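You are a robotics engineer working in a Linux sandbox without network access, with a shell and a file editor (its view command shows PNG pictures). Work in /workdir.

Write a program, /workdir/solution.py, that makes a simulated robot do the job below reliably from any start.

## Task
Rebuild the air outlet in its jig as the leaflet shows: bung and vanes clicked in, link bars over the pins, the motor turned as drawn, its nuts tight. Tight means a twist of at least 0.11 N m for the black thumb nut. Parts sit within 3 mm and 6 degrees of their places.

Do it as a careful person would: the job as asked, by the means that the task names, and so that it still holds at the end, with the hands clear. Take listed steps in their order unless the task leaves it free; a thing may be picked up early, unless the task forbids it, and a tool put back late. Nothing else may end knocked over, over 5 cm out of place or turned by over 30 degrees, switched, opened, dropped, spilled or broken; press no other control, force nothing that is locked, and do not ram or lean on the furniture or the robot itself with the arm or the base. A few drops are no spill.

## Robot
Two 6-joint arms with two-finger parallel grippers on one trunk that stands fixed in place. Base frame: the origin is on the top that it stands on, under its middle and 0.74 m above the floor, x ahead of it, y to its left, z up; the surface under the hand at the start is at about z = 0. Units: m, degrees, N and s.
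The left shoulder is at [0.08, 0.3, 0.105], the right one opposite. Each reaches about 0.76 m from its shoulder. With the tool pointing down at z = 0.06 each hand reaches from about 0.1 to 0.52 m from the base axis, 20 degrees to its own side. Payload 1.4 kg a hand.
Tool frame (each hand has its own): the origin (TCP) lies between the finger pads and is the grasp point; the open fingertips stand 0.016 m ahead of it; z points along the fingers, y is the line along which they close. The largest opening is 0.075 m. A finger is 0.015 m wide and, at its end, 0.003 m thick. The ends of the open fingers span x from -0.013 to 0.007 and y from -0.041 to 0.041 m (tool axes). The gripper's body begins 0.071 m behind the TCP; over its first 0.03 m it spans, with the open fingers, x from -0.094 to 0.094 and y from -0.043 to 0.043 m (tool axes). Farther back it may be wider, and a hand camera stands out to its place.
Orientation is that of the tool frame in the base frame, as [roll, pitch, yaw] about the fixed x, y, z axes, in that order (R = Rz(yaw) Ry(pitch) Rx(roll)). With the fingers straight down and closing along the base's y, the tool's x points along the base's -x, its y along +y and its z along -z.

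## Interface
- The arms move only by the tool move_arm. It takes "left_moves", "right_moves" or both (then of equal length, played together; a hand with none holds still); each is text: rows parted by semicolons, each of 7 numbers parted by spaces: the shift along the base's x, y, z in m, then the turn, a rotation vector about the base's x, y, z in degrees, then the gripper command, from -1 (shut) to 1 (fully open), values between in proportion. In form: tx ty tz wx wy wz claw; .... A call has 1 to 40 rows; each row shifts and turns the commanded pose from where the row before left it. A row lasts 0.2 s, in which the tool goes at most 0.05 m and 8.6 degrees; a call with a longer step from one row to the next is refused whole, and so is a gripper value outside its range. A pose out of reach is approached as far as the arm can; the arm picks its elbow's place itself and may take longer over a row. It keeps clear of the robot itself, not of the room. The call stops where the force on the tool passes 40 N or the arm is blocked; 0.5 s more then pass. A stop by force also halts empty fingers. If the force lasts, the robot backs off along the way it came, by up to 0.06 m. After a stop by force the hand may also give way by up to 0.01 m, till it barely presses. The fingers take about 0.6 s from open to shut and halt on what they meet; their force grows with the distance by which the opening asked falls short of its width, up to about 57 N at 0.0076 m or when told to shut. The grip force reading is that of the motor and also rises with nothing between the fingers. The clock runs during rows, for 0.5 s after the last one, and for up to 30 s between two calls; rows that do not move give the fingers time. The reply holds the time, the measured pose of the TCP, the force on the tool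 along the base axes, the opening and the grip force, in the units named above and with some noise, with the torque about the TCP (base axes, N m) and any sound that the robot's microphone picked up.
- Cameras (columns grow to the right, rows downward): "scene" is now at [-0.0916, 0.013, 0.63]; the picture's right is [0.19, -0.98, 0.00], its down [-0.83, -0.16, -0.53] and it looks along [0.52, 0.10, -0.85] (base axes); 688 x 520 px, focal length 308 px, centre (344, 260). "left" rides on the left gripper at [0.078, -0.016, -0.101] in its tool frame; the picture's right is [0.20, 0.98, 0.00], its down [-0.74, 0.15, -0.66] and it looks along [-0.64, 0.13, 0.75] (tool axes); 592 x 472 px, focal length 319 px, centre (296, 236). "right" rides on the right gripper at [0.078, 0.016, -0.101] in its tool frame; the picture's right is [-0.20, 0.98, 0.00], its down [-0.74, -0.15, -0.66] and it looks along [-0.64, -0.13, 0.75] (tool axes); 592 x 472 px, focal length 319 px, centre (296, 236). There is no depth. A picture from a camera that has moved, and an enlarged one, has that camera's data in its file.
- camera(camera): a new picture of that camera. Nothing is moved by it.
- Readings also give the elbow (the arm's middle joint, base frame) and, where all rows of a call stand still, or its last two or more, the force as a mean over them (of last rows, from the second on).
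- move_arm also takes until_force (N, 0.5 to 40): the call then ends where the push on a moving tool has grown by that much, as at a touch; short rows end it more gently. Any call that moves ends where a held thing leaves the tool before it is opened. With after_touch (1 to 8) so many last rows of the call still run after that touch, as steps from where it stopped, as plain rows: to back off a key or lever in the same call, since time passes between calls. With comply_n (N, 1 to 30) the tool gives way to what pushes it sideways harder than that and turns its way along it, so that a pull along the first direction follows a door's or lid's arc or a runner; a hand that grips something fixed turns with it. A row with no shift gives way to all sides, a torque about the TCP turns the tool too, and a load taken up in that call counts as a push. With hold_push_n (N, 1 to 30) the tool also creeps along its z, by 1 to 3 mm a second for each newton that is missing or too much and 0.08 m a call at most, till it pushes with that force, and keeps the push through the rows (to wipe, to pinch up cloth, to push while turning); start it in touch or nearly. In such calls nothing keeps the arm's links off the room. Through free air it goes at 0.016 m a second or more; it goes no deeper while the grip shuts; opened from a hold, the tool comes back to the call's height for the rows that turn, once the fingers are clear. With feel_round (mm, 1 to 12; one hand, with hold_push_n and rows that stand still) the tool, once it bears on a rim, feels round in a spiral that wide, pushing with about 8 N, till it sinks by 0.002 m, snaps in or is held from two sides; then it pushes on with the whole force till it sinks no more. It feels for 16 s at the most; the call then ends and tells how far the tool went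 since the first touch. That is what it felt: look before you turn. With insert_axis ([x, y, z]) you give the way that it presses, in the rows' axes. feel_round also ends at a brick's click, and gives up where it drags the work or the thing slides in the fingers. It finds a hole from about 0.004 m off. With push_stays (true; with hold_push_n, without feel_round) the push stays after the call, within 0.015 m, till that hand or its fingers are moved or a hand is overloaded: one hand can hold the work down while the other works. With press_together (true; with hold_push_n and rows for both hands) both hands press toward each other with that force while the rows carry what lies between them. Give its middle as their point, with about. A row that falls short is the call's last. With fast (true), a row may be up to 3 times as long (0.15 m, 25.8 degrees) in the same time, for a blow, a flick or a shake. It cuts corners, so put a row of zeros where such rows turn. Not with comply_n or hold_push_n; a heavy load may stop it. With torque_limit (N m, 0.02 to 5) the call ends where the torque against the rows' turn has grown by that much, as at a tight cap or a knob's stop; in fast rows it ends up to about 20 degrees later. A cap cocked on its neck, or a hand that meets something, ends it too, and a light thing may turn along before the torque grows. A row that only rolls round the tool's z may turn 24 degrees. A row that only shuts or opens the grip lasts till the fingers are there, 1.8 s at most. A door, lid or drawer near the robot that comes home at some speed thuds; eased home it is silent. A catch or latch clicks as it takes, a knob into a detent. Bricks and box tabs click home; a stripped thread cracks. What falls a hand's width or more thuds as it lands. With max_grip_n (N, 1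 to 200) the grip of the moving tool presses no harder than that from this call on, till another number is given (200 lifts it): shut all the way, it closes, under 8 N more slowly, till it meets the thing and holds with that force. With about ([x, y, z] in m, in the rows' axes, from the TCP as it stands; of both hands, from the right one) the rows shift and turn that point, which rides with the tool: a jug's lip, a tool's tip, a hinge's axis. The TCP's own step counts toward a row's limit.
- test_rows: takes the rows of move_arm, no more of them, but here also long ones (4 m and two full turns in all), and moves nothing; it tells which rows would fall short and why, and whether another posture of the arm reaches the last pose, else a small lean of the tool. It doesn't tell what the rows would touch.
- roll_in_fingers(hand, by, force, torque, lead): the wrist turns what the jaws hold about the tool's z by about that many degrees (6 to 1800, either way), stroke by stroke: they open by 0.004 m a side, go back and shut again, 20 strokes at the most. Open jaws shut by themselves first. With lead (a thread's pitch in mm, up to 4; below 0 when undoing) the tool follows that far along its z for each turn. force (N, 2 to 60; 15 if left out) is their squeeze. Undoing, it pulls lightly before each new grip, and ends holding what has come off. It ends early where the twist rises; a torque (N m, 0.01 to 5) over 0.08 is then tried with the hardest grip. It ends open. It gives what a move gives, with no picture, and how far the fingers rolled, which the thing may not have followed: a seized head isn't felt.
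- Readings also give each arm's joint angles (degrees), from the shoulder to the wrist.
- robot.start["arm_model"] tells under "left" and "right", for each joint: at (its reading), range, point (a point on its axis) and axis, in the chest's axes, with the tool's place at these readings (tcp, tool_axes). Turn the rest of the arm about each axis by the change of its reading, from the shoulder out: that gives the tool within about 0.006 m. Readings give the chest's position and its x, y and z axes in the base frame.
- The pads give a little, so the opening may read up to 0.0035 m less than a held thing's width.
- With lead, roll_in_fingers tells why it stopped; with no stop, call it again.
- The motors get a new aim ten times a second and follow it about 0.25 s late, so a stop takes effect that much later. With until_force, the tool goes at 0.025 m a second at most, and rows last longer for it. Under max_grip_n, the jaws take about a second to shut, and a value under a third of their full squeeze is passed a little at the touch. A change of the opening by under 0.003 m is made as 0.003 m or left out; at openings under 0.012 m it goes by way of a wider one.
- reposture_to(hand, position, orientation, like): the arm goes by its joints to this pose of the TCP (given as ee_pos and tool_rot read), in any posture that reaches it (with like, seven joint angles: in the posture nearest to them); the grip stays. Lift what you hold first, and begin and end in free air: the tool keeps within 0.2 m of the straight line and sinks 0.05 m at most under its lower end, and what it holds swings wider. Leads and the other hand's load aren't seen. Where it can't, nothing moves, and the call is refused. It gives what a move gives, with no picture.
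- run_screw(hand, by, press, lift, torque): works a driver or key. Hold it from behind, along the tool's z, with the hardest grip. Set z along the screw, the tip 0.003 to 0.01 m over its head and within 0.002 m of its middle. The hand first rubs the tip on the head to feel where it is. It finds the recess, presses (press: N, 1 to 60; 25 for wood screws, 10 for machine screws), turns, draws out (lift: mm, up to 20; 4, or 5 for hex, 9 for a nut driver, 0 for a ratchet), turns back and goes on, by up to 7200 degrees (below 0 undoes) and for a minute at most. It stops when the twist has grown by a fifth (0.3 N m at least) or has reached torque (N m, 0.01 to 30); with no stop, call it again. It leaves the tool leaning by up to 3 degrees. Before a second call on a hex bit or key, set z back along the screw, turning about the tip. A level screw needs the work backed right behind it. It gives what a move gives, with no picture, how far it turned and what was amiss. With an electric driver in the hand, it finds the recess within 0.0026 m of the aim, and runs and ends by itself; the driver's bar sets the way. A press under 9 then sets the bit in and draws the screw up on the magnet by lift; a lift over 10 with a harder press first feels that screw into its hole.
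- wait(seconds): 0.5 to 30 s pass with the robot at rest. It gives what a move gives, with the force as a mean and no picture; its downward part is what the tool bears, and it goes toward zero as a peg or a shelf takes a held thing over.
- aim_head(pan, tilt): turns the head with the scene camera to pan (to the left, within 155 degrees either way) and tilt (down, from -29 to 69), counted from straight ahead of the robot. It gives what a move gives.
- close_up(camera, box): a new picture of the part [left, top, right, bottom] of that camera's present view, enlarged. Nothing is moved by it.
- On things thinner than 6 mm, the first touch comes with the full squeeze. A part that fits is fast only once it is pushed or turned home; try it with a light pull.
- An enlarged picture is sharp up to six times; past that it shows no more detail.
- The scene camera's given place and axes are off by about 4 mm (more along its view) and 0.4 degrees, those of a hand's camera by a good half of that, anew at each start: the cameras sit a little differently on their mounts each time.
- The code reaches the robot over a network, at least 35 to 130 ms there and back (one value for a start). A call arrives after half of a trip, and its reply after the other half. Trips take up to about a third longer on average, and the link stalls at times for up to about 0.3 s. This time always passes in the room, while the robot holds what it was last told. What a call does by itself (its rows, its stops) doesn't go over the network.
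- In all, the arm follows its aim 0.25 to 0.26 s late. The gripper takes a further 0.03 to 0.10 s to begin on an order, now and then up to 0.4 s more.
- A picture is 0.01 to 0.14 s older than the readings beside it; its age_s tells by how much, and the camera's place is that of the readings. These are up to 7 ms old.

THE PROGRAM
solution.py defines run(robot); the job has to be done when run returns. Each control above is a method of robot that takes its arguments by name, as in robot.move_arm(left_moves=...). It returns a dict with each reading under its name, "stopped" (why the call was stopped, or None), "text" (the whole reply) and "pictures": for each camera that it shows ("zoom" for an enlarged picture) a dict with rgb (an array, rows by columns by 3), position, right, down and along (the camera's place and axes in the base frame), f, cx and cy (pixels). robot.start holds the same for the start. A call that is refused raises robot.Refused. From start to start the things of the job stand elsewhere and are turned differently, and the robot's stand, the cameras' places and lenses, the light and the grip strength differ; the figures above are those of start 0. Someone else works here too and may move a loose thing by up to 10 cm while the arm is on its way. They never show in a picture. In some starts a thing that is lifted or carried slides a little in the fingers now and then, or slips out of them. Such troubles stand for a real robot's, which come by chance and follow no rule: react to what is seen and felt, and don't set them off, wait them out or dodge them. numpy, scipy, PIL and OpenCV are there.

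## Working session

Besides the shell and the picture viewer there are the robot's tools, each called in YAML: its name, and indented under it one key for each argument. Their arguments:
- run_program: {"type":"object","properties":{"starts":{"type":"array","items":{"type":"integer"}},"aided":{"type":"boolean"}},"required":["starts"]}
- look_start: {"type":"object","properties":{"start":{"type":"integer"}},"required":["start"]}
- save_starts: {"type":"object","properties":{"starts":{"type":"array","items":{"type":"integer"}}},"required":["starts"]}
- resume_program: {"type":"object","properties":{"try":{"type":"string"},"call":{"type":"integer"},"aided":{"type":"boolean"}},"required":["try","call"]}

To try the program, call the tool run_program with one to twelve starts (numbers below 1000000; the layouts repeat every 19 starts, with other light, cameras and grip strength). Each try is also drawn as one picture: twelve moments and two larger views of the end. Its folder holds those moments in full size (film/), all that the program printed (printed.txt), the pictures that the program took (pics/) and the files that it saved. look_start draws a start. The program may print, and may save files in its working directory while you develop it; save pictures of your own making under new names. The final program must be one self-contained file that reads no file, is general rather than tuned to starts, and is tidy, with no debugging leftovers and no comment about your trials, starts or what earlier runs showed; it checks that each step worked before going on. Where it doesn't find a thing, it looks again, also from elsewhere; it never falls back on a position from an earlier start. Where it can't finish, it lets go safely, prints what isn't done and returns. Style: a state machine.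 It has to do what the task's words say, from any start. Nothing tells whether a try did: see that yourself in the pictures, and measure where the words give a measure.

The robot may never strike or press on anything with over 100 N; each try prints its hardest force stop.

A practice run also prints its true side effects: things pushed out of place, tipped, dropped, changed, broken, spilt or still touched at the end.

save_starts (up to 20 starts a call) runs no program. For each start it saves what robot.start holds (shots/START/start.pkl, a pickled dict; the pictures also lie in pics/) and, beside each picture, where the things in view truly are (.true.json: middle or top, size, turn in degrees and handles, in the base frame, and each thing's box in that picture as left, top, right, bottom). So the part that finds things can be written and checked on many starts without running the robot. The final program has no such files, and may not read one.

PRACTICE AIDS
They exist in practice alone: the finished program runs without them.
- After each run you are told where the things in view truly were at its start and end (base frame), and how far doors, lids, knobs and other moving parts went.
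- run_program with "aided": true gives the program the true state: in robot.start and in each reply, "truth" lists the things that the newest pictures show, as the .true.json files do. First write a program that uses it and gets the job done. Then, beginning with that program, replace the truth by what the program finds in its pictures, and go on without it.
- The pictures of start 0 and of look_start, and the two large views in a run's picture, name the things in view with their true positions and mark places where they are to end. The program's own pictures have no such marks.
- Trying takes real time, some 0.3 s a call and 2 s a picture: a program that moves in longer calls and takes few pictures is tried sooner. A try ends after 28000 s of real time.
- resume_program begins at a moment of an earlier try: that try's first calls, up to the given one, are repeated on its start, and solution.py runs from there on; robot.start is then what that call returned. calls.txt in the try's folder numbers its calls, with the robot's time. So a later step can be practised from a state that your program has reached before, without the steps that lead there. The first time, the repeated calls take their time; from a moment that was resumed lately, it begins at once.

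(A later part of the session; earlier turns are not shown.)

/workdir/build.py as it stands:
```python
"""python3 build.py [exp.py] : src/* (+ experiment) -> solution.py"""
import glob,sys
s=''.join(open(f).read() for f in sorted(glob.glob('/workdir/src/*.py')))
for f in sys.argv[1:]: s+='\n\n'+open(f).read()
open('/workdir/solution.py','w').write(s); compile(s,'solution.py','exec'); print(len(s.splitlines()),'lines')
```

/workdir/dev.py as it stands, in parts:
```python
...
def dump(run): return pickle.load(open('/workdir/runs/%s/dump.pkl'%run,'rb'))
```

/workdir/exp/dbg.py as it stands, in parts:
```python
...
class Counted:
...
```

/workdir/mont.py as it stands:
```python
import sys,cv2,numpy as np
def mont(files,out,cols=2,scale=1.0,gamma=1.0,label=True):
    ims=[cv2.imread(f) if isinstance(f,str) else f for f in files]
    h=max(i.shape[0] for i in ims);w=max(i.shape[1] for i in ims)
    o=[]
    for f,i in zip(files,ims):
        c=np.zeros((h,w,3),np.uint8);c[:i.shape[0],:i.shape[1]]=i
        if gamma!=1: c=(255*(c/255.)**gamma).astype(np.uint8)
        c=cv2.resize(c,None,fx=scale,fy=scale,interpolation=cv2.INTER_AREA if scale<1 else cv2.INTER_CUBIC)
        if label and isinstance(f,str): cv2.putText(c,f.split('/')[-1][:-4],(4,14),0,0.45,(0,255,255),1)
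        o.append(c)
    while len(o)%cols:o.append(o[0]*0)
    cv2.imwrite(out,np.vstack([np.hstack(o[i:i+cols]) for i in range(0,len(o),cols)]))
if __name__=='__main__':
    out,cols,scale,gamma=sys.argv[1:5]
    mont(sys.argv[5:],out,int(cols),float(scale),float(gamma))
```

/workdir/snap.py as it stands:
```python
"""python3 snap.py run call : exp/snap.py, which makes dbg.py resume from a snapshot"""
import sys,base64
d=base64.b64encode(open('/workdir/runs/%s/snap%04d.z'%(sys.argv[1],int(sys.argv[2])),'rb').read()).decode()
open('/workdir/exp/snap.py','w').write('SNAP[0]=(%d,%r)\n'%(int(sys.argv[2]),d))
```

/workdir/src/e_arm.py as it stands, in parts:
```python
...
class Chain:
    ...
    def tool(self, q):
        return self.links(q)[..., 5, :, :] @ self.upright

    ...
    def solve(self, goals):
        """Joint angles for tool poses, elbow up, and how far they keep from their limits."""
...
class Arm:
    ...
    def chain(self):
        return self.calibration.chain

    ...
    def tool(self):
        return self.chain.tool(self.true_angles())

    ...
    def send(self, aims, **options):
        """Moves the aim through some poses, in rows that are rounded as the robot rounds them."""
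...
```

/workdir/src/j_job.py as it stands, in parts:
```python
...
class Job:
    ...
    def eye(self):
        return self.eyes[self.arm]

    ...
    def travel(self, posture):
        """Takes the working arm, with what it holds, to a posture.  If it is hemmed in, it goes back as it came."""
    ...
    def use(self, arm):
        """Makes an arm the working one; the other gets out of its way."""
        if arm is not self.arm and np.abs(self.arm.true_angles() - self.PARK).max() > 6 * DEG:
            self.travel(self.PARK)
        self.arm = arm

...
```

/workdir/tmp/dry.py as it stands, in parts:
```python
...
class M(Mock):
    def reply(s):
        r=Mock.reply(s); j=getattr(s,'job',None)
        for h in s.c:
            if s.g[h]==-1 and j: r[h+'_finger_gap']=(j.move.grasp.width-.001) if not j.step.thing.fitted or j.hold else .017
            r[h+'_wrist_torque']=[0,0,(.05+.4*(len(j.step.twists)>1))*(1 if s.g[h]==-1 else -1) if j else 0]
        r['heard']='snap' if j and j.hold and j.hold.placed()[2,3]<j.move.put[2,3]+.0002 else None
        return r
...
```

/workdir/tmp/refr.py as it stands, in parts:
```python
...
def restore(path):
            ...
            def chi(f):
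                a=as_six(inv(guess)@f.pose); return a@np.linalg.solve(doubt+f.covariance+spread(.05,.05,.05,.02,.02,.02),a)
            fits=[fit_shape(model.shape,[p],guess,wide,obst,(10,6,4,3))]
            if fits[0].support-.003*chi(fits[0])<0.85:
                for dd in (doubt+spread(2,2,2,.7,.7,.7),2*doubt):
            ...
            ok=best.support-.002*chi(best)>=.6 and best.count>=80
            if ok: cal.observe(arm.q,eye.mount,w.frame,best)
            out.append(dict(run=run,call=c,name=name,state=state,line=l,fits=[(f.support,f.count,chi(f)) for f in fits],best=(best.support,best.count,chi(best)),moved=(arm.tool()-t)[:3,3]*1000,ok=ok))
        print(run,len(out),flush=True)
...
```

```bash
cd /workdir; grep WORLD runs/031_start51/log.txt | cut -c1-120; awk '$1>=336 && $1<=402' runs/031_start51/log.txt | grep -v steer | cut -c1-170; python3 mont.py tmp/m.png 2 1 0.7 shots/13/pics/000_scene.png runs/031_start51/n092.jpg
```

```text
  48 WORLD frame (array([320.6, -93.6,  19.5]), 0)
  48 WORLD leaflet (array([622.9,   8.8, 130.1]), 2)
  48 WORLD vane board (array([450.7, 124.7,  38. ]), -10)
  48 WORLD vane board (array([ 453.5, -189.6,   38. ]), 15)
  48 WORLD link board (array([321.8, 279.9,   8.5]), 179)
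  48 WORLD motor board (array([ 347.6, -466.7,    9.9]), 0)
  48 WORLD link bar (array([346.7, 279.7,  21. ]), 179)
  48 WORLD link bar (array([296.9, 280.6,  21. ]), 179)
  48 WORLD motor (array([ 563.1, -478. ,   11. ]), -130)
  48 WORLD bung (array([ 337.4, -458.7,   21. ]), -90)
  48 WORLD nut (array([ 240.8, -363.9,    8.9]), -115)
  48 WORLD nut (array([ 246.4, -462.1,    8.9]), 128)
 336    frame True 0.94 n243 tcp moved [-0.1 -0.3 -0.8] [ 0.1 -0.   0. ] 
 336    fit link bar OK sup 0.99 n195 col 0.90 sh 0.91 at [ 338.9 -152.6   65.1] yaw 0 up 1.00 moved [ 0.3  1.   0.1 -0.   0.1 -0.1] n090
 336 link bar 2 choose t566 real648 left F[-0.2 -0.8 -2.1] gap 33.8
 336 motor plan t566 real648 left F[-0.2 -0.8 -2.1] gap 33.8
 336   move right final cost 2.3 to [ 320.9 -271.6   10. ] lean 8>8
 336 motor pick t566 real648 left F[-0.2 -0.8 -2.1] gap 33.8
 341    fit motor OK sup 0.88 n300 col 0.90 sh 1.00 at [ 575.4 -486.9   14.7] yaw -130 up 1.00 moved [-1.2 15.1  3.7  0.1  0.2  0. ] n091
 341 motor plan t582 real658 right F[ 0.9 -0.6  0.9] gap 58.6
 341   move right final cost 3.2 to [ 320.9 -271.6   10. ] lean 16>16
 341 motor pick t582 real658 right F[ 0.9 -0.6  0.9] gap 58.6
 345    fit motor OK sup 0.83 n284 col 0.62 sh 1.00 at [ 577.9 -489.1   15.5] yaw -130 up 1.00 moved [ 0.   3.3  0.8 -0.3  0.2 -0.1] n092
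 347    fit motor OK sup 0.83 n350 col 0.66 sh 1.00 at [ 573.5 -485.1   14.5] yaw -130 up 1.00 moved [-0.3 -6.  -1.  -0.1  0.6  0. ] n093
 352   SETBACK Setback('the hand does not get round it')
 352 motor recover t601 real670 right F[-2.4 -0.1  1.1] gap 58.6
 353 motor choose t603 real671 right F[-6.5  5.2 -2.1] gap 58.6
 353 motor plan t603 real671 right F[-6.5  5.2 -2.1] gap 58.6
 353   move right final cost 4.2 to [ 320.9 -271.6   10. ] lean 24>24
 353 motor pick t603 real674 right F[-6.5  5.2 -2.1] gap 58.6
 357    fit motor OK sup 0.91 n275 col 0.94 sh 1.00 at [ 586.4 -486.    19.9] yaw -130 up 1.00 moved [-7.7 10.4  5.4  0.1  0.3  0.2] n094
 357 motor plan t612 real681 right F[ 7.3 -1.6  1. ] gap 53.5
 357   move right relay cost 5.8 to [161.5 -37.5   0. ] lean 24>24
 357 motor pick t612 real684 right F[ 7.3 -1.6  1. ] gap 53.5
 360    fit motor OK sup 0.87 n325 col 0.95 sh 1.00 at [ 570.8 -479.9   10.7] yaw -130 up 1.00 moved [  5.4 -15.8  -9.2   0.3  -0.    0.1] n095
 360 motor plan t621 real691 right F[-1.2  0.3 -0.3] gap 53.5
 360   move right final cost 3.9 to [ 320.9 -271.6   10. ] lean 24>24
 360 motor pick t621 real695 right F[-1.2  0.3 -0.3] gap 53.5
 363    fit motor OK sup 0.95 n307 col 0.94 sh 1.00 at [ 580.6 -484.    15.7] yaw -130 up 1.00 moved [-3.1 10.   5.  -0.1 -0.  -0.2] n096
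 363 motor plan t630 real703 right F[ 1.  -1.4  0.4] gap 53.5
 363   move right relay cost 5.8 to [161.5 -37.5   0. ] lean 24>24
 363 motor pick t630 real705 right F[ 1.  -1.4  0.4] gap 53.5
 366    fit motor OK sup 0.83 n322 col 0.98 sh 1.00 at [ 568.9 -480.    12.9] yaw -130 up 1.00 moved [  4.5 -11.4  -2.7   0.4  -0.    0.1] n097
 366 motor plan t640 real711 right F[ 6.7 -2.6  0.5] gap 53.5
 366   move right final cost 3.8 to [ 320.9 -271.6   10. ] lean 24>24
 366 motor pick t640 real714 right F[ 6.7 -2.6  0.5] gap 53.5
 369    fit motor OK sup 0.92 n288 col 0.94 sh 1.00 at [ 577.9 -483.1   14.1] yaw -130 up 1.00 moved [-3.5  8.9  1.1 -0.   0.  -0. ] n098
 369 motor plan t650 real721 right F[-7.5  1.  -2.1] gap 53.5
 369   move right final cost 4.4 to [ 320.9 -271.6   10. ] lean 24>24
 369 motor pick t650 real723 right F[-7.5  1.  -2.1] gap 53.5
 373    fit motor OK sup 0.90 n257 col 0.92 sh 0.98 at [ 586.2 -486.5   18.7] yaw -130 up 1.00 moved [-2.8  8.6  4.6  0.2  0.1 -0.1] n099
 373 motor plan t656 real728 right F[ 6.5 -1.4  1.7] gap 53.5
 373   move right relay cost 5.8 to [161.5 -37.5   0. ] lean 24>24
 373 motor pick t656 real731 right F[ 6.5 -1.4  1.7] gap 53.5
 376    fit motor OK sup 0.86 n334 col 0.95 sh 1.00 at [ 570.3 -481.8   13.4] yaw -130 up 1.00 moved [  6.7 -15.1  -5.2   0.4   0.   -0. ] n100
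 376 motor plan t666 real737 right F[ 6.4 -2.2  1.9] gap 53.5
 376   move right final cost 4.0 to [ 320.9 -271.6   10. ] lean 24>24
 376 motor pick t666 real739 right F[ 6.4 -2.2  1.9] gap 53.5
 379    fit motor OK sup 0.94 n287 col 0.94 sh 1.00 at [ 580.5 -484.3   15.6] yaw -130 up 1.00 moved [-4.6  9.3  2.2 -0.4 -0.2  0. ] n101
 379 motor plan t674 real746 right F[-4.3 -0.2 -1.3] gap 53.5
 379   move right relay cost 5.8 to [161.5 -37.5   0. ] lean 24>24
 379 motor pick t674 real748 right F[-4.3 -0.2 -1.3] gap 53.5
 382    fit motor OK sup 0.86 n324 col 0.98 sh 1.00 at [ 569.5 -478.7   13.2] yaw -130 up 1.00 moved [  2.8 -11.9  -2.5   0.4   0.1   0.2] n102
 382 motor plan t683 real755 right F[ 5.8 -2.6  1.3] gap 53.5
 382   move right final cost 3.8 to [ 320.9 -271.6   10. ] lean 24>24
 382 motor pick t683 real757 right F[ 5.8 -2.6  1.3] gap 53.5
 385    fit motor OK sup 0.92 n287 col 0.94 sh 1.00 at [ 577.9 -483.3   14.6] yaw -130 up 1.00 moved [-1.8  9.3  1.4 -0.3 -0.1 -0.1] n103
 385 motor plan t692 real764 right F[-2.   0.3 -0.9] gap 53.5
 385   move right final cost 4.4 to [ 320.9 -271.6   10. ] lean 24>24
 385 motor pick t692 real766 right F[-2.   0.3 -0.9] gap 53.5
 389    fit motor OK sup 0.91 n255 col 0.92 sh 0.97 at [ 589.4 -487.5   20.6] yaw -130 up 1.00 moved [-4.2 11.6  6.   0.3  0.1 -0.1] n104
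 389 motor plan t700 real772 right F[ 7.4 -1.8  1.4] gap 53.5
 389   move right relay cost 5.8 to [161.5 -37.5   0. ] lean 24>24
 389 motor pick t700 real776 right F[ 7.4 -1.8  1.4] gap 53.5
 392    fit motor OK sup 0.85 n334 col 0.95 sh 1.00 at [ 571.9 -482.9   14.2] yaw -130 up 1.00 moved [  7.7 -16.3  -6.4   0.3  -0.   -0.1] n105
 392 motor plan t709 real783 right F[ 6.7 -2.9  1.4] gap 53.5
 392   move right final cost 4.1 to [ 320.9 -271.6   10. ] lean 24>24
 392 motor pick t709 real785 right F[ 6.7 -2.9  1.4] gap 53.5
 395    fit motor OK sup 0.92 n278 col 0.94 sh 1.00 at [ 579.1 -483.8   15. ] yaw -130 up 1.00 moved [-3.9  6.   0.8 -0.5 -0.2  0.1] n106
 397    fit motor OK sup 0.93 n365 col 0.94 sh 1.00 at [ 578.6 -484.9   12.5] yaw -130 up 1.00 moved [ 1.2  0.4 -2.5 -0.   0.1 -0. ] n107
```

View /workdir/tmp/m.png

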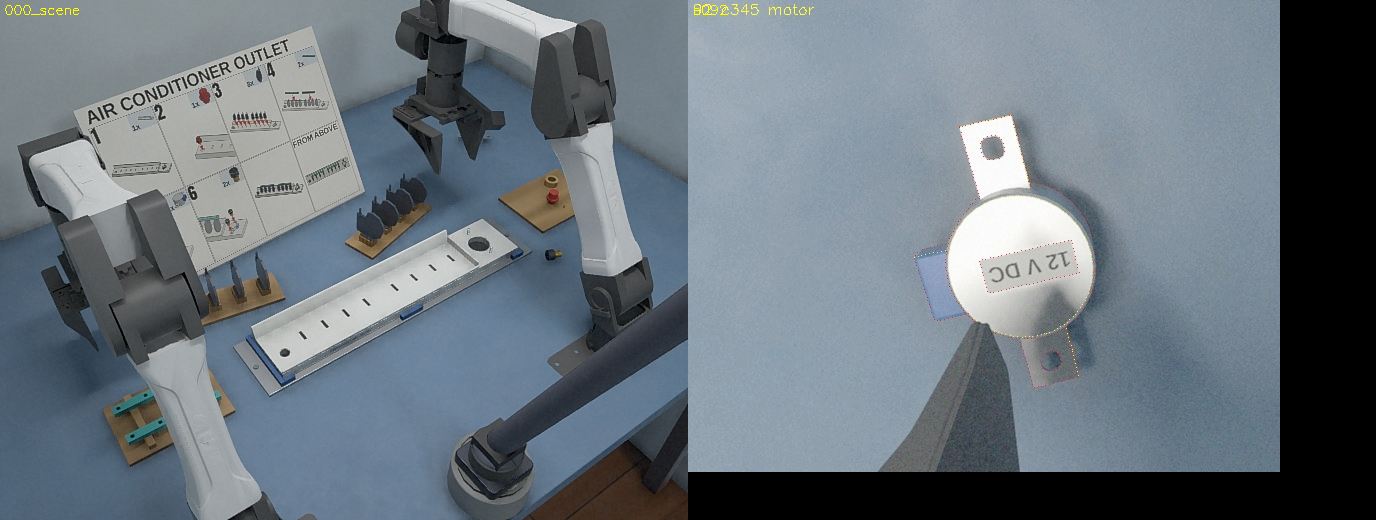

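```bash
cd /workdir; python3 - <<'E'
import sys; sys.path[:0]=['.','tmp']
from refr import *
j=restore('runs/031_start51/snap0336.z'); a=j.arms[1]
print(a.calibration.x[:12].reshape(2,6)*np.r_[[1000]*3,[57.3]*3]); print(np.degrees(a.calibration.x[12:].reshape(3,6))); print(np.degrees(a.chain.range.T))
for e in dump('031_start51'):
    if e['what']=='follow' and e['side']=='right' and 336<e['call']<400 and len(e['path'])>2: print(e['call'],'q',np.degrees(e['q']).round(1),'want',np.degrees(e['path'][-1]-e['true']+e['q']).round(1))
E
cat exp/x0.py | head -40
```

```text
[[45.19 -5.17 -9.38 -0.21  0.26  0.11]
 [ 0.25  0.1  -0.12  0.15  0.07 -0.03]]
[[-0.02 -1.07  0.07  9.74 -2.51 -1.68]
 [ 0.03 -1.44 -2.92  0.43  0.79  0.1 ]
 [-0.04  0.   -0.04 -0.02  0.    0.01]]
[[-148.  -88.    2.  -88.    2. -118.]
 [ 173.  118.  175.   88.  178.  118.]]
339 q [-29.5  48.9  44.1  69.1  84.3 102.7] want [-29.3  49.   44.8  73.9  84.3 102.9]
343 q [-32.7  51.3  40.7  67.1  76.2  99.8] want [-32.5  52.6  40.1  74.4  76.3  99.8]
346 q [-32.   54.3  48.7  68.7  76.7 100.3] want [-32.   52.7  47.1  67.5  76.7 100.2]
348 q [-31.4  50.1  52.6  60.9  76.4 100.6] want [-31.4  50.6  54.4  61.9  76.4 100.8]
350 q [-31.3  50.2  54.3  61.2  76.6 101.1] want [-31.4  50.7  54.4  61.9  76.6 100.8]
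352 q [-31.3  50.2  53.   62.6  76.6 101.1] want [-31.4  50.7  54.4  61.9  76.6 100.8]
353 q [-32.8  49.4  45.7  69.8  76.6  99.8] want [-32.7  50.1  46.1  69.6  76.5  99.9]
355 q [-17.1  52.6  36.8  64.2 113.8  64.9] want [-17.   51.4  37.8  69.5 113.8  64.9]
358 q [-22.9  44.6  52.6  51.7  82.  -21.1] want [-23.1  43.2  52.   52.1  82.1 -21.2]
361 q [-16.4  48.8  41.1  66.4 114.1  64.9] want [-16.4  49.1  42.9  66.8 114.1  65.2]
364 q [-22.7  40.6  56.5  49.5  82.8 -20.1] want [-23.2  41.1  56.7  49.5  82.1 -21.1]
367 q [-16.5  47.3  43.5  66.7 114.   65.2] want [-16.4  48.6  43.3  67.  114.1  65.3]
371 q [-16.6  55.5  38.7  62.6 113.8  65.2] want [-16.6  53.3  34.5  71.1 113.9  65.2]
374 q [-22.8  43.3  53.2  50.9  82.8 -20.3] want [-23.2  43.2  52.4  51.7  82.1 -21.1]
377 q [-16.6  49.8  40.2  65.5 114.   65.2] want [-16.6  49.5  41.5  67.8 114.1  65.3]
380 q [-23.   41.1  56.9  49.6  82.4 -20.8] want [-23.2  41.1  56.7  49.5  82.1 -21.1]
383 q [-16.3  48.7  42.9  67.2 114.1  65.4] want [-16.3  48.8  43.   67.2 114.1  65.4]
387 q [-16.4  55.4  36.8  63.1 113.9  65.1] want [-16.7  53.4  34.   71.4 113.8  65.2]
390 q [-23.   44.9  49.   52.2  82.6 -20.4] want [-23.2  44.4  49.8  53.   82.1 -21.1]
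393 q [-16.5  50.1  41.4  65.7 114.4  65.5] want [-16.7  50.4  39.7  68.7 114.1  65.3]
396 q [-17.5  52.1  45.5  62.1 113.3  64.5] want [-17.3  51.9  44.   62.9 113.7  64.8]
import pickle,time
np.set_printoptions(precision=2,suppress=True,linewidth=200)
DOWN=np.diag([-1.,1,-1])
def hand(p,yaw=0,tilt=0,roll=0): return pose(p,rot(EZ*yaw*DEG)@rot(-EY*tilt*DEG)@rot(EX*roll*DEG)@DOWN)
def six(T): return as_six(T)*np.r_[[1000]*3,[1/DEG]*3]
def sd(f): return np.sqrt(np.diag(f.covariance))*np.r_[[1000]*3,[1/DEG]*3]
def err(a,g):
    t=a.tool(); return np.r_[(t[:3,3]-g[:3,3])*1000,rotvec(t@inv(g))/DEG]
def go(a,g,step=0.04,**k):
    s=a.follow(a.line(g,step=step),**k)
    if s: print('STOP',s)
    return err(a,g)
NOTE=[0]
def note(tag,pic,*items):
    im=np.ascontiguousarray((255*(pic.rgb[:,:,::-1]/255.)**.6).astype(np.uint8))
    for sh,T in items:
        o=Outline(sh,T,pic,step=4,most=3000)
        for p,b in zip(np.round(o.pixels).astype(int),o.border): im[p[1],p[0]]=(0,0,255) if b else (0,255,255)
    NOTE[0]+=1; cv2.putText(im,'%d %s'%(NOTE[0],tag),(4,14),0,.5,(0,255,255),1); cv2.imwrite('n%03d_%s.jpg'%(NOTE[0],tag),im,[1,95])
def around(T,*half): return apply(T,np.array([(x,y,z) for x in(-1,1) for y in(-1,1) for z in(-1,1)])*half*MM)
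def sound(r): return [l for l in r['text'].split('\n') if not any(k in l for k in('ee_pos','tool_rot','ft_force','torque:','finger_','joint','elbow','chest','time_s','mean force','head pan'))]
def frame_look(e,F,tag,pts=None,obst=None,held=None,**k):
    p=e.look(pts,**k); T0=e.arm.tool(); o=Shape()
    if obst: o+=obst.at(inv(p.pose))
    if held: o+=held
    ok=e.find_frame(p,F,o); f=e.last
    print('  ',tag,'frame',ok,'%.2f n%d'%(f.support,f.count),'tcp moved',err(e.arm,T0)); note(tag,p,(FRAME.shape,f.pose)); return p
def setup(robot,F,sides=('right','left')):
    A={h:Arm(robot,h) for h in('left','right')}; E={h:Eye(robot,h,A[h]) for h in A}; y=F[1,3]
    for h,s in (('right',-1),('left',1)):
        a,e=A[h],E[h]
        go(a,hand([.3,.3*s,.16],0,10))
        if h not in sides: continue
        go(a,hand([.25,y+.17*s,.15],-20*s,10),rest=3); print('mount',e.find_mount(),e.mount[:3,3]*1000); frame_look(e,F,h)
        for p,w,t in (([.27,y+.05*s,.12],-10*s,0),([.3,y+.2*s,.13],-60*s,15),([.29,y+.12*s,.13],10*s,20)):
            go(a,hand(p,w,t),rest=3); frame_look(e,F,h)
        go(a,hand([.25,.3*s,.16],0,10))
    return A,E
def resync(a):
    g=a.motors.tool(a.q)
```

```bash
cd /workdir; cat > tmp/cal.py <<'E'
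import sys; sys.path[:0]=['.','tmp']
from refr import *
np.set_printoptions(precision=1,suppress=True,linewidth=220,formatter={'float':lambda v:'%5.1f'%v})
for r in sorted(glob.glob('runs/%s_start*'%sys.argv[1])):
    j=restore(sorted(glob.glob(r+'/snap*.z'))[-1])
    for a in j.arms:
        x=a.calibration.x; print(r[-2:],a.side[0],x[:6]*np.r_[[1000]*3,[57.3]*3],'off',np.degrees(x[12:18]),'sag',np.degrees(x[18:24]),'sd',np.sqrt(np.diag(a.calibration.doubt))[[0,13,14,15]]*(1000,57,57,57))
E
python3 tmp/cal.py 031;python3 tmp/cal.py 027
```

```text
45 l [ -7.0  -4.8   0.6   0.2  -0.1   0.2] off [  0.2  -1.0   0.5  -2.4   1.7  -3.9] sag [  0.2  -1.6  -0.1  -1.7  -0.0   0.0] sd [  1.0   0.3   0.4   0.3]
45 r [  6.9   2.1  -2.4   0.0   0.1   0.3] off [  0.5  -0.3  -0.5   1.1   1.9   2.5] sag [  0.3  -0.0  -0.6  -1.4   0.2  -0.1] sd [  0.6   0.3   0.3   0.1]
46 l [ 20.7   2.6  -4.5   0.4  -1.0   0.1] off [ -0.4  -0.0   0.4   3.8  -0.7  -1.2] sag [  0.0  -1.4  -0.6  -1.6  -0.4   0.0] sd [  0.9   0.3   0.4   0.3]
46 r [  9.7   3.9  -4.7  -0.0  -0.5  -0.1] off [ -0.1   0.1  -0.8   1.9   0.1   2.1] sag [  0.1  -0.3  -1.5  -1.4   0.4   0.0] sd [  0.5   0.3   0.3   0.1]
47 l [  7.9   5.2  -2.9   0.4  -0.6  -0.1] off [  1.3  -0.7   0.3   1.3   1.6  -0.7] sag [  0.0  -1.4  -0.5  -2.1   0.1   0.0] sd [  1.0   0.3   0.4   0.3]
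47 r [-14.3   5.1  -3.5  -0.3  -0.6  -0.3] off [ -1.1   0.2  -0.8  -0.5  -1.5   0.5] sag [  0.0  -0.5   0.5  -1.2   1.1  -0.1] sd [  0.6   0.3   0.2   0.2]
48 l [ 20.9   6.2  -4.5   0.1  -1.1   0.0] off [ -0.1   0.3   0.0   2.9  -1.3   0.3] sag [ -0.1  -0.5  -1.0  -1.5  -0.1   0.0] sd [  0.5   0.2   0.4   0.3]
48 r [ 10.3   6.6  -4.0  -0.5  -0.6   1.2] off [ -1.1  -0.6   0.0   1.7   1.7   1.4] sag [  1.5  -1.0  -0.2   0.1   0.2  -0.0] sd [  0.7   0.4   0.3   0.1]
49 l [  5.9  12.4  -3.1   0.5  -1.1   0.5] off [  0.1  -0.2   0.0   1.2  -0.5   5.8] sag [ -0.1  -1.6   0.1  -1.2   0.2  -0.0] sd [  1.1   0.3   0.4   0.3]
49 r [ -3.0   7.6   1.6  -0.0  -2.1  -1.8] off [  1.9   1.1   2.2  -2.8   0.8   3.1] sag [ -0.2  -0.5   4.6 -10.1  -1.6  -0.1] sd [  0.6   0.2   0.2   0.2]
50 l [  1.2  -0.9   0.1   0.3  -1.1   0.2] off [ -0.2  -0.6   1.3  -1.7  -1.1   0.8] sag [  0.1  -2.0  -0.0  -0.2  -0.8   0.0] sd [  1.5   0.5   0.6   0.4]
50 r [ 10.6   2.8  -2.7  -0.1  -0.6  -0.9] off [  1.0   0.2   0.6   1.5   1.6  -0.8] sag [ -0.7   1.2   0.4  -2.0   2.6  -0.0] sd [  0.5   0.2   0.3   0.2]
51 l [ 11.2  -1.8  -3.8   0.0  -1.0   0.1] off [  0.2  -0.1   0.2   1.6   0.4  -2.6] sag [  0.4  -1.2  -1.1  -0.9  -0.5  -0.1] sd [  0.4   0.2   0.4   0.2]
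51 r [ 43.5  -4.0  -7.2  -0.5   0.7  -6.1] off [  6.5  -2.2   2.4  10.0  -2.6  -1.3] sag [ -0.5  -3.8   7.5  -4.8   1.9   0.3] sd [  0.2   0.1   0.2   0.1]
52 l [ 34.6   6.3  -3.6   0.2  -1.4  -0.1] off [  0.4  -0.4   1.0   2.2  -0.7  -0.1] sag [ -0.1  -1.8  -0.5  -1.1   1.4  -0.0] sd [  0.9   0.3   0.4   0.3]
52 r [  8.7  10.1  -2.1  -0.2  -0.8  -0.4] off [ -1.3   0.2  -0.2   0.6  -1.3  -1.4] sag [  0.0  -0.9   0.0  -2.9  -0.2   0.0] sd [  0.5   0.2   0.2   0.1]
53 l [ -0.2   1.9  -2.1   0.4  -0.5   0.1] off [  0.2  -0.6   0.1  -1.3   0.7   0.5] sag [ -0.0  -1.3   0.0  -0.4   0.5   0.0] sd [  1.0   0.3   0.4   0.3]
53 r [  8.7   3.6  -2.3  -0.2  -0.5  -0.0] off [ -0.6  -0.1   0.0   0.8  -1.7  -2.0] sag [  0.1  -0.5  -0.6  -0.6   0.4   0.0] sd [  0.5   0.2   0.3   0.1]
54 l [ 11.6  -3.8  -2.8   0.4  -0.9   0.3] off [ -0.1  -0.3   0.4   1.8  -0.7   0.1] sag [  0.2  -1.2  -0.6  -0.6  -0.0  -0.0] sd [  0.9   0.3   0.4   0.3]
54 r [ -6.0  -3.4  -0.9  -0.6  -0.4   2.3] off [ -2.9  -0.9   1.1  -1.9  -1.5  -1.8] sag [ -0.5  -0.5   2.1  -4.7   0.1  -0.0] sd [  0.7   0.3   0.3   0.2]
55 l [ 17.8  -2.9  -1.3  -0.0  -1.0  -0.1] off [  0.1   0.0   0.5   1.1   1.7  -3.3] sag [  0.1  -1.4  -0.6  -2.4  -0.4   0.0] sd [  0.9   0.3   0.5   0.3]
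55 r [  6.7  -0.2  -1.1  -0.7  -0.8  -0.1] off [  0.0  -0.1  -0.1  -1.4  -0.8  -0.1] sag [ -0.1  -1.0  -0.4  -1.3   1.7  -0.1] sd [  0.6   0.3   0.3   0.1]
56 l [-19.1  -0.1  -3.9   0.7  -0.9   0.5] off [ -0.6  -0.3  -0.4  -2.7  -2.0   1.8] sag [  0.1  -0.9   0.5  -0.3   0.6  -0.0] sd [  1.0   0.3   0.4   0.3]
56 r [ -5.3  -1.0  -1.0  -0.5  -1.1  -0.2] off [  0.6   0.7  -0.3  -1.5   0.3  -4.4] sag [  0.1  -0.2  -1.2   1.7   2.5   0.0] sd [  0.6   0.2   0.2   0.1]
33 l [  8.7   0.8  -0.8   0.3  -1.2   0.1] off [ -0.6  -0.1   0.9   1.6  -0.7   0.3] sag [  0.2  -1.2  -2.0  -1.7   0.1  -0.0] sd [  0.9   0.3   0.4   0.3]
33 r [ -1.2   1.9  -2.7  -0.3  -0.7  -0.1] off [ -0.2   0.1  -0.2   0.7  -1.3  -1.3] sag [  0.1  -0.4  -0.1  -3.2   0.3   0.0] sd [  0.5   0.3   0.2   0.1]
34 l [-11.9  -5.2  -0.5   0.4  -0.4  -0.1] off [ -0.1  -0.4   0.2  -1.6   0.8   0.6] sag [  0.0  -1.0  -0.1  -1.8   0.2  -0.0] sd [  0.9   0.3   0.4   0.3]
34 r [  0.8  -4.1  -2.1  -0.2  -0.7   0.0] off [ -0.2  -0.5   0.6   0.6  -1.7  -1.8] sag [  0.2  -1.5   0.7  -1.5  -1.8  -0.1] sd [  0.5   0.3   0.3   0.1]
35 l [  6.0   1.3  -3.7   0.3  -0.8   0.3] off [ -0.2  -0.2   0.2   1.9  -0.6   0.3] sag [  0.0  -1.3  -0.6  -1.0   0.2   0.0] sd [  1.0   0.3   0.4   0.3]
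35 r [ -8.3   2.2   0.3  -0.7  -0.4   1.9] off [ -2.4  -0.9   1.7  -2.4  -1.8  -2.0] sag [ -0.4  -0.2   2.2  -6.7  -1.1  -0.1] sd [  0.7   0.3   0.3   0.2]
36 l [  6.4   0.5  -1.7   0.2  -0.5  -0.2] off [  0.4  -0.3   0.4   1.4   1.8  -3.2] sag [  0.0  -1.1  -0.6  -2.3  -0.5  -0.0] sd [  0.9   0.3   0.5   0.4]
36 r [ -6.5   3.1  -1.2  -0.6  -1.0  -0.3] off [ -0.1  -0.0   0.1  -1.4  -0.9   0.0] sag [  0.0  -1.0  -0.3  -2.6   0.3  -0.0] sd [  0.6   0.3   0.3   0.1]
37 l [-13.3   6.8  -2.4   0.6  -1.0   0.1] off [ -0.6  -0.4   0.2  -3.3  -2.0   1.7] sag [  0.3  -1.4   0.4  -0.9   0.6   0.0] sd [  0.8   0.3   0.4   0.3]
37 r [ -3.5   5.9   1.6  -0.3  -1.4  -0.2] off [  0.3   0.6   0.8  -2.3   0.3  -4.2] sag [ -0.0  -1.0   0.6  -2.7  -0.2   0.0] sd [  0.5   0.2   0.2   0.1]
38 l [-12.0   1.7  -3.4   0.4  -0.4   0.1] off [ -0.1  -0.8  -0.6  -3.2  -1.6  -2.3] sag [ -0.0  -1.7  -0.8  -1.5  -0.4  -0.0] sd [  1.1   0.3   0.5   0.3]
38 r [ -6.0  -1.2  -2.0  -0.5  -0.7   1.6] off [ -2.1   0.0   0.2  -1.8  -1.3   0.2] sag [  0.6  -0.9   2.8  -2.9  -0.7  -0.1] sd [  0.6   0.3   0.3   0.1]
39 l [-10.6  -6.2  -2.6   0.6  -0.4   0.4] off [ -0.2  -0.9  -0.1  -0.6  -1.6  -2.0] sag [  0.0  -1.5  -0.1  -0.9  -0.5   0.0] sd [  1.2   0.3   0.4   0.3]
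39 r [ -8.4  -5.4   1.6  -0.4  -0.6  -1.0] off [  1.5  -0.3   1.8  -2.0   1.5  -0.5] sag [ -0.3  -0.1   2.9  -8.5  -1.4  -0.0] sd [  0.6   0.2   0.2   0.2]
40 l [ 13.1  -7.1  -4.3   0.3  -0.5   0.3] off [ -0.3  -0.5  -0.0   2.5  -1.2  -1.2] sag [  0.1  -1.3   0.2  -1.5   0.1   0.0] sd [  0.6   0.2   0.4   0.3]
40 r [ 22.2  -9.2  -5.2  -0.5  -0.8   0.1] off [  0.0   0.5  -0.1   4.5  -0.6   1.2] sag [  0.4  -0.4   1.1  -1.5  -0.0   0.1] sd [  0.6   0.3   0.2   0.1]
41 l [-12.6   7.5  -2.2   0.4  -0.7   0.1] off [  0.2  -0.8  -0.1  -4.7  -0.2  -0.1] sag [ -0.1  -1.7   0.4  -1.0   0.5   0.0] sd [  1.2   0.4   0.4   0.3]
41 r [ -4.5   8.5  -3.1  -0.6  -0.2  -0.3] off [  0.4  -0.1  -1.2  -0.8   2.1   3.8] sag [ -0.0  -0.3   0.5  -1.1   1.8  -0.0] sd [  0.6   0.3   0.3   0.1]
42 l [ -8.7  -1.4  -0.8   0.8  -1.0   0.5] off [ -0.6  -0.6   0.7   0.2  -1.8   1.3] sag [  0.1  -1.6  -0.1  -0.9  -0.3   0.0] sd [  1.3   0.5   0.5   0.4]
42 r [ -2.0  -7.7  -2.4   0.0  -0.5   0.3] off [ -0.1   0.2  -0.2   1.1  -0.3   4.9] sag [  0.5  -0.6  -0.8  -3.0   0.2   0.1] sd [  0.6   0.3   0.4   0.2]
43 l [ -4.5   5.7   0.8   0.4  -0.3   0.1] off [  0.2  -0.6   0.3  -2.2  -1.8   4.2] sag [  0.1  -1.8  -0.1  -1.3   0.0  -0.0] sd [  0.5   0.2   0.4   0.2]
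43 r [  4.3   3.3  -4.2  -0.5  -1.0   4.8] off [ -5.8  -0.3   0.5   1.0  -0.1  -1.9] sag [  0.7  -0.6  -0.1  -2.5  -2.6  -0.2] sd [  1.1   0.4   0.4   0.2]
44 l [ 15.4  -1.8  -1.2   0.4  -0.4   0.1] off [ -0.4  -0.4   0.5   1.6  -3.3   1.3] sag [  0.1  -1.3  -0.2  -0.9   0.3  -0.0] sd [  0.8   0.3   0.4   0.3]
44 r [ 11.7  -6.3  -2.1  -0.4  -0.9   0.1] off [ -0.7  -0.1   0.7   1.4  -0.6   0.2] sag [  0.2  -1.0   0.2  -3.1  -0.4   0.0] sd [  0.6   0.3   0.2   0.1]
```

```bash
cd /workdir; python3 - <<'E'
import sys; sys.path[:0]=['.','tmp']
from refr import *
j=restore('runs/031_start51/snap0336.z'); a=j.arms[1]
for e in dump('031_start51'):
    if e['what']=='follow' and e['side']=='right' and 336<e['call']<400 and len(e['path'])>2:
        o=[]
        for k in (e['path'][-1],e['true']):
            q,room=a.motors.solve(a.chain.tool(k)); o+=[np.degrees(q[1:4]).round(1),'%.3f'%room]
        print(e['call'],'nominal IK: want',*o[:2],'got',*o[2:],'err4 %.1f'%np.degrees(e['true']-e['path'][-1])[3])
E
```

```text
339 nominal IK: want [67.3 13.8 97.1] -0.319 got [66.9 13.8 91.8] -0.330 err4 -4.8
343 nominal IK: want [68.5 13.8 94.9] -0.395 got [67.6 13.8 87.9] -0.378 err4 -7.2
346 nominal IK: want [71.7 13.8 91.7] -0.286 got [73.9 13.8 93.8] -0.266 err4 1.2
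348 nominal IK: want [73.2 13.8 89.9] -0.131 got [72.  13.8 88. ] -0.166 err4 -1.0
350 nominal IK: want [73.2 13.8 89.9] -0.131 got [72.7 13.8 89.3] -0.129 err4 -0.6
352 nominal IK: want [73.2 13.8 89.9] -0.131 got [72.1 13.8 89.9] -0.158 err4 0.7
353 nominal IK: want [69.  13.8 93.2] -0.283 got [68.1 13.8 93. ] -0.285 err4 0.2
355 nominal IK: want [66.6 13.8 89.5] -0.489 got [67.2 13.8 83.7] -0.510 err4 -5.3
358 nominal IK: want [65.4 13.8 78.5] -0.158 got [67.  13.8 78.6] -0.157 err4 -0.4
361 nominal IK: want [66.8 13.8 89.4] -0.404 got [65.7 13.8 88. ] -0.427 err4 -0.4
364 nominal IK: want [60.2 24.9 72.7] -0.042 got [59.8 24.6 72.8] -0.045 err4 -0.0
367 nominal IK: want [66.5 13.8 89.7] -0.394 got [65.3 13.8 89.5] -0.379 err4 -0.3
371 nominal IK: want [66.8 13.8 89.4] -0.543 got [70.8 13.8 83.3] -0.510 err4 -8.5
374 nominal IK: want [65.6 13.8 78.4] -0.149 got [66.1 13.8 78.1] -0.135 err4 -0.8
377 nominal IK: want [66.5 13.8 89.7] -0.426 got [66.2 13.8 86.7] -0.446 err4 -2.3
380 nominal IK: want [60.2 24.8 72.7] -0.043 got [60.  25.5 72.6] -0.038 err4 0.1
383 nominal IK: want [66.5 13.8 89.8] -0.399 got [66.4 13.8 89.7] -0.400 err4 0.0
387 nominal IK: want [66.7 13.8 89.5] -0.547 got [69.9 13.8 82.8] -0.531 err4 -8.3
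390 nominal IK: want [65.5 13.8 78.4] -0.209 got [65.7 13.8 77.2] -0.229 err4 -0.9
393 nominal IK: want [66.5 13.8 89.7] -0.458 got [67.  13.8 87.5] -0.433 err4 -3.1
396 nominal IK: want [69.8 13.8 86.3] -0.407 got [70.6 13.8 86.3] -0.383 err4 -0.8
```

```bash
cd /workdir; python3 snap.py 031_start51 336; cat > exp/far.py <<'E'
def run(robot):
    r=Counted(robot); j=restore(SNAP[0][1],r); JOB[0]=j
    a=j.arms[1]; j.use(a)
    j.travel(np.radians([-17,44,50,72,111,63]))
    def show(tag):
        t=a.reply['text'].split('\n'); print(tag,'q',np.degrees(a.q),'aim',np.degrees(a.motors.solve(a.aim)[0]),'F',a.reply['right_ft_force'],a.reply['right_wrist_torque'],[l for l in t if not any(k in l for k in('left_','right_','chest','time_s','head pan'))])
    show('start')
    for q in ([-17,44,44,66,114,65],[-17,44,44,70,114,65],[-17,44,44,74,114,65],[-17,44,44,78,114,65],[-17,44,44,66,114,65],[-17,48,36,62,114,65],[-17,48,36,66,114,65],[-17,48,36,70,114,65],[-17,48,36,74,114,65],[-17,30,60,70,114,65],[-17,30,60,76,114,65],[-17,30,60,82,114,65],[-17,10,90,70,90,0],[-17,10,90,78,90,0],[-17,10,90,85,90,0]):
        q0=a.motors.solve(a.aim)[0]
        try: a.send(a.motors.tool(np.r_[np.linspace(q0,np.radians(q),8),[np.radians(q)]*3]))
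        except Exception as e: print(repr(e))
        show('')
E
python3 build.py exp/dbg.py exp/snap.py exp/far.py
```

```text
2378 lines
```

resume_program:
  try: "031_start51"
  call: 336

```text
start 51: the program ran to its end; ended at 621 s after 17 calls; force stops 0; side effects: none; picture: runs/032_start51/film.png
truly, at the start (base frame, m): link bar middle [0.297, 0.283, 0.021], turned -91.0 degrees; link bar middle [0.347, 0.281, 0.021], turned -91.0 degrees; swing motor middle [0.558, -0.482, 0.011], turned 140.0 degrees; air vane middle [0.458, 0.184, 0.042], turned -100.0 degrees; air vane middle [0.451, 0.145, 0.042], turned -100.0 degrees; air vane middle [0.444, 0.105, 0.042], turned -100.0 degrees; air vane middle [0.437, 0.066, 0.042], turned -100.0 degrees; air vane middle [0.432, -0.135, 0.042], turned -75.0 degrees; air vane middle [0.443, -0.173, 0.042], turned -75.0 degrees; air vane middle [0.453, -0.212, 0.042], turned -75.0 degrees; air vane middle [0.464, -0.25, 0.042], turned -75.0 degrees; black thumb nut middle [0.242, -0.465, 0.009], turned -52.0 degrees; black thumb nut middle [0.237, -0.366, 0.009], turned -115.0 degrees; drain bung middle [0.333, -0.462, 0.021], turned -133.0 degrees; link board middle [0.322, 0.282, 0.009], turned -91.0 degrees; vane board middle [0.452, -0.191, 0.01], turned -75.0 degrees
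truly, at the end (base frame, m): link bar middle [0.337, 0.014, 0.065], turned 90.0 degrees; link bar middle [0.336, -0.154, 0.065], turned -90.0 degrees; swing motor middle [0.558, -0.482, 0.011], turned 140.0 degrees; air vane middle [0.314, 0.07, 0.044], turned -90.0 degrees; air vane middle [0.314, 0.032, 0.044], turned -90.0 degrees; air vane middle [0.314, -0.006, 0.044], turned -90.0 degrees; air vane middle [0.314, -0.044, 0.044], turned -90.0 degrees; air vane middle [0.314, -0.098, 0.044], turned -90.0 degrees; air vane middle [0.314, -0.136, 0.044], turned -90.0 degrees; air vane middle [0.314, -0.174, 0.044], turned -90.0 degrees; air vane middle [0.314, -0.212, 0.044], turned -90.0 degrees; black thumb nut middle [0.242, -0.465, 0.009], turned -52.0 degrees; black thumb nut middle [0.237, -0.366, 0.009], turned -115.0 degrees; drain bung middle [0.306, 0.108, 0.024], turned 17.0 degrees; motor board middle [0.343, -0.47, 0.01], turned -90.0 degrees; vane board middle [0.453, -0.191, 0.01], turned -74.0 degrees
ut the tool's z of: [50.0, -30.0]", 'stops so far: 1']
 q [-17.   43.3  44.4  68.8 113.6  64.5] aim [-17.  44.  44.  78. 114.  65.] F [-8.5, 1.1, -4.9] [-0.14, -0.47, 0.05] ["right joints allow a turn about the tool's z of: [50.0, -30.0]", 'stops so far: 1']
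 q [-16.9  43.7  43.5  67.2 113.5  64.6] aim [-17.  44.  44.  66. 114.  65.] F [1.2, -0.7, 1.3] [0.05, 0.07, 0.06] ["right joints allow a turn about the tool's z of: [50.0, -30.0]", 'stops so far: 1']
 q [-17.   46.6  36.5  61.9 113.4  64.7] aim [-17.  48.  36.  62. 114.  65.] F [-6.1, 2.0, -2.6] [0.01, 0.05, 0.03] ["right joints allow a turn about the tool's z of: [50.0, -10.0]", 'stops so far: 1']
 q [-17.1  46.8  36.8  63.9 113.4  64.6] aim [-17.  48.  36.  66. 114.  65.] F [-6.6, 2.7, -2.6] [-0.03, -0.11, 0.05] ["right joints allow a turn about the tool's z of: [50.0, -10.0]", 'stops so far: 1']
 q [-17.   47.2  36.9  64.7 113.5  64.6] aim [-17.  48.  36.  70. 114.  65.] F [-4.5, 2.2, -2.5] [-0.08, -0.28, 0.01] ["right joints allow a turn about the tool's z of: [50.0, -10.0]", 'stops so far: 1']
 q [-17.   47.1  36.4  64.7 113.5  64.6] aim [-17.  48.  36.  74. 114.  65.] F [-5.0, 1.6, -3.1] [-0.15, -0.48, -0.03] ["right joints allow a turn about the tool's z of: [50.0, -10.0]", 'stops so far: 1']
 q [-17.2  31.4  59.   71.  113.5  64.4] aim [-17.  30.  60.  70. 114.  65.] F [5.3, -1.8, 1.8] [0.0, 0.09, 0.05] ["right joints allow a turn about the tool's z of: [50.0, -190.0]", 'stops so far: 1']
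 q [-17.1  31.3  59.5  74.6 113.6  64.4] aim [-17.  30.  60.  76. 114.  65.] F [4.5, -2.2, 1.5] [0.01, -0.05, 0.03] ["right joints allow a turn about the tool's z of: [50.0, -190.0]", 'stops so far: 1']
 q [-17.2  31.3  59.7  75.2 113.7  64.3] aim [-17.  30.  60.  82. 114.  65.] F [3.8, -1.7, -0.4] [-0.06, -0.29, 0.01] ["right joints allow a turn about the tool's z of: [50.0, -190.0]", 'stops so far: 1']
 q [-17.3  11.6  89.3  70.7  91.4   0.9] aim [-17.  10.  90.  70.  90.  -0.] F [3.4, -2.1, 2.0] [-0.04, 0.05, -0.06] ["right joints allow a turn about the tool's z of: [120.0, -120.0]", 'stops so far: 1']
 q [-17.3  11.5  89.4  77.2  91.1   0.7] aim [-17.  10.  90.  78.  90.   0.] F [2.8, -1.3, 0.7] [-0.06, -0.01, -0.04] ["right joints allow a turn about the tool's z of: [120.0, -120.0]", 'stops so far: 1']
 q [-17.3  11.4  89.5  80.3  91.1   0.7] aim [-17.  10.  90.  85.  90.  -0.] F [2.5, -1.8, 0.6] [-0.11, -0.24, 0.01] ["right joints allow a turn about the tool's z of: [120.0, -120.0]", 'stops so far: 1']
```

```bash
cd /workdir
python3 - <<'E'
s=open('/workdir/tmp/refr.py').read()
s=s.replace("            if ok: cal.observe","            obs=dict(side=arm.side,q=arm.q.copy(),slack=cal.slack.copy(),mount=eye.mount,frame=w.frame,pose=best.pose,cov=best.covariance,model=cal.start['arm_model'])\n            if ok: cal.observe").replace("out.append(dict(run=run,","out.append(dict(obs=obs,run=run,")
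s=s.replace("if fits[0].support-.003*chi(fits[0])<0.85:","if fits[0].support-.003*chi(fits[0])<0.8:")
open('/workdir/tmp/refr.py','w').write(s)
E
(python3 tmp/refr.py tmp/fr_a.pkl 031_start{45,46,47,48,49,50} 027_start{33,34,35,37}) > tmp/fr_a.txt 2>&1 &
(time python3 tmp/refr.py tmp/fr_b.pkl 031_start{51,52,53,54,55,56} 027_start{38,40,41,43}) > tmp/fr_b.txt 2>&1; wait; tail -n 4 tmp/fr_a.txt tmp/fr_b.txt
```

```text
==> tmp/fr_a.txt <==
027_start33 362
027_start34 412
027_start35 462
027_start37 515

==> tmp/fr_b.txt <==

real	4m13.719s
user	4m9.754s
sys	0m1.121s
```

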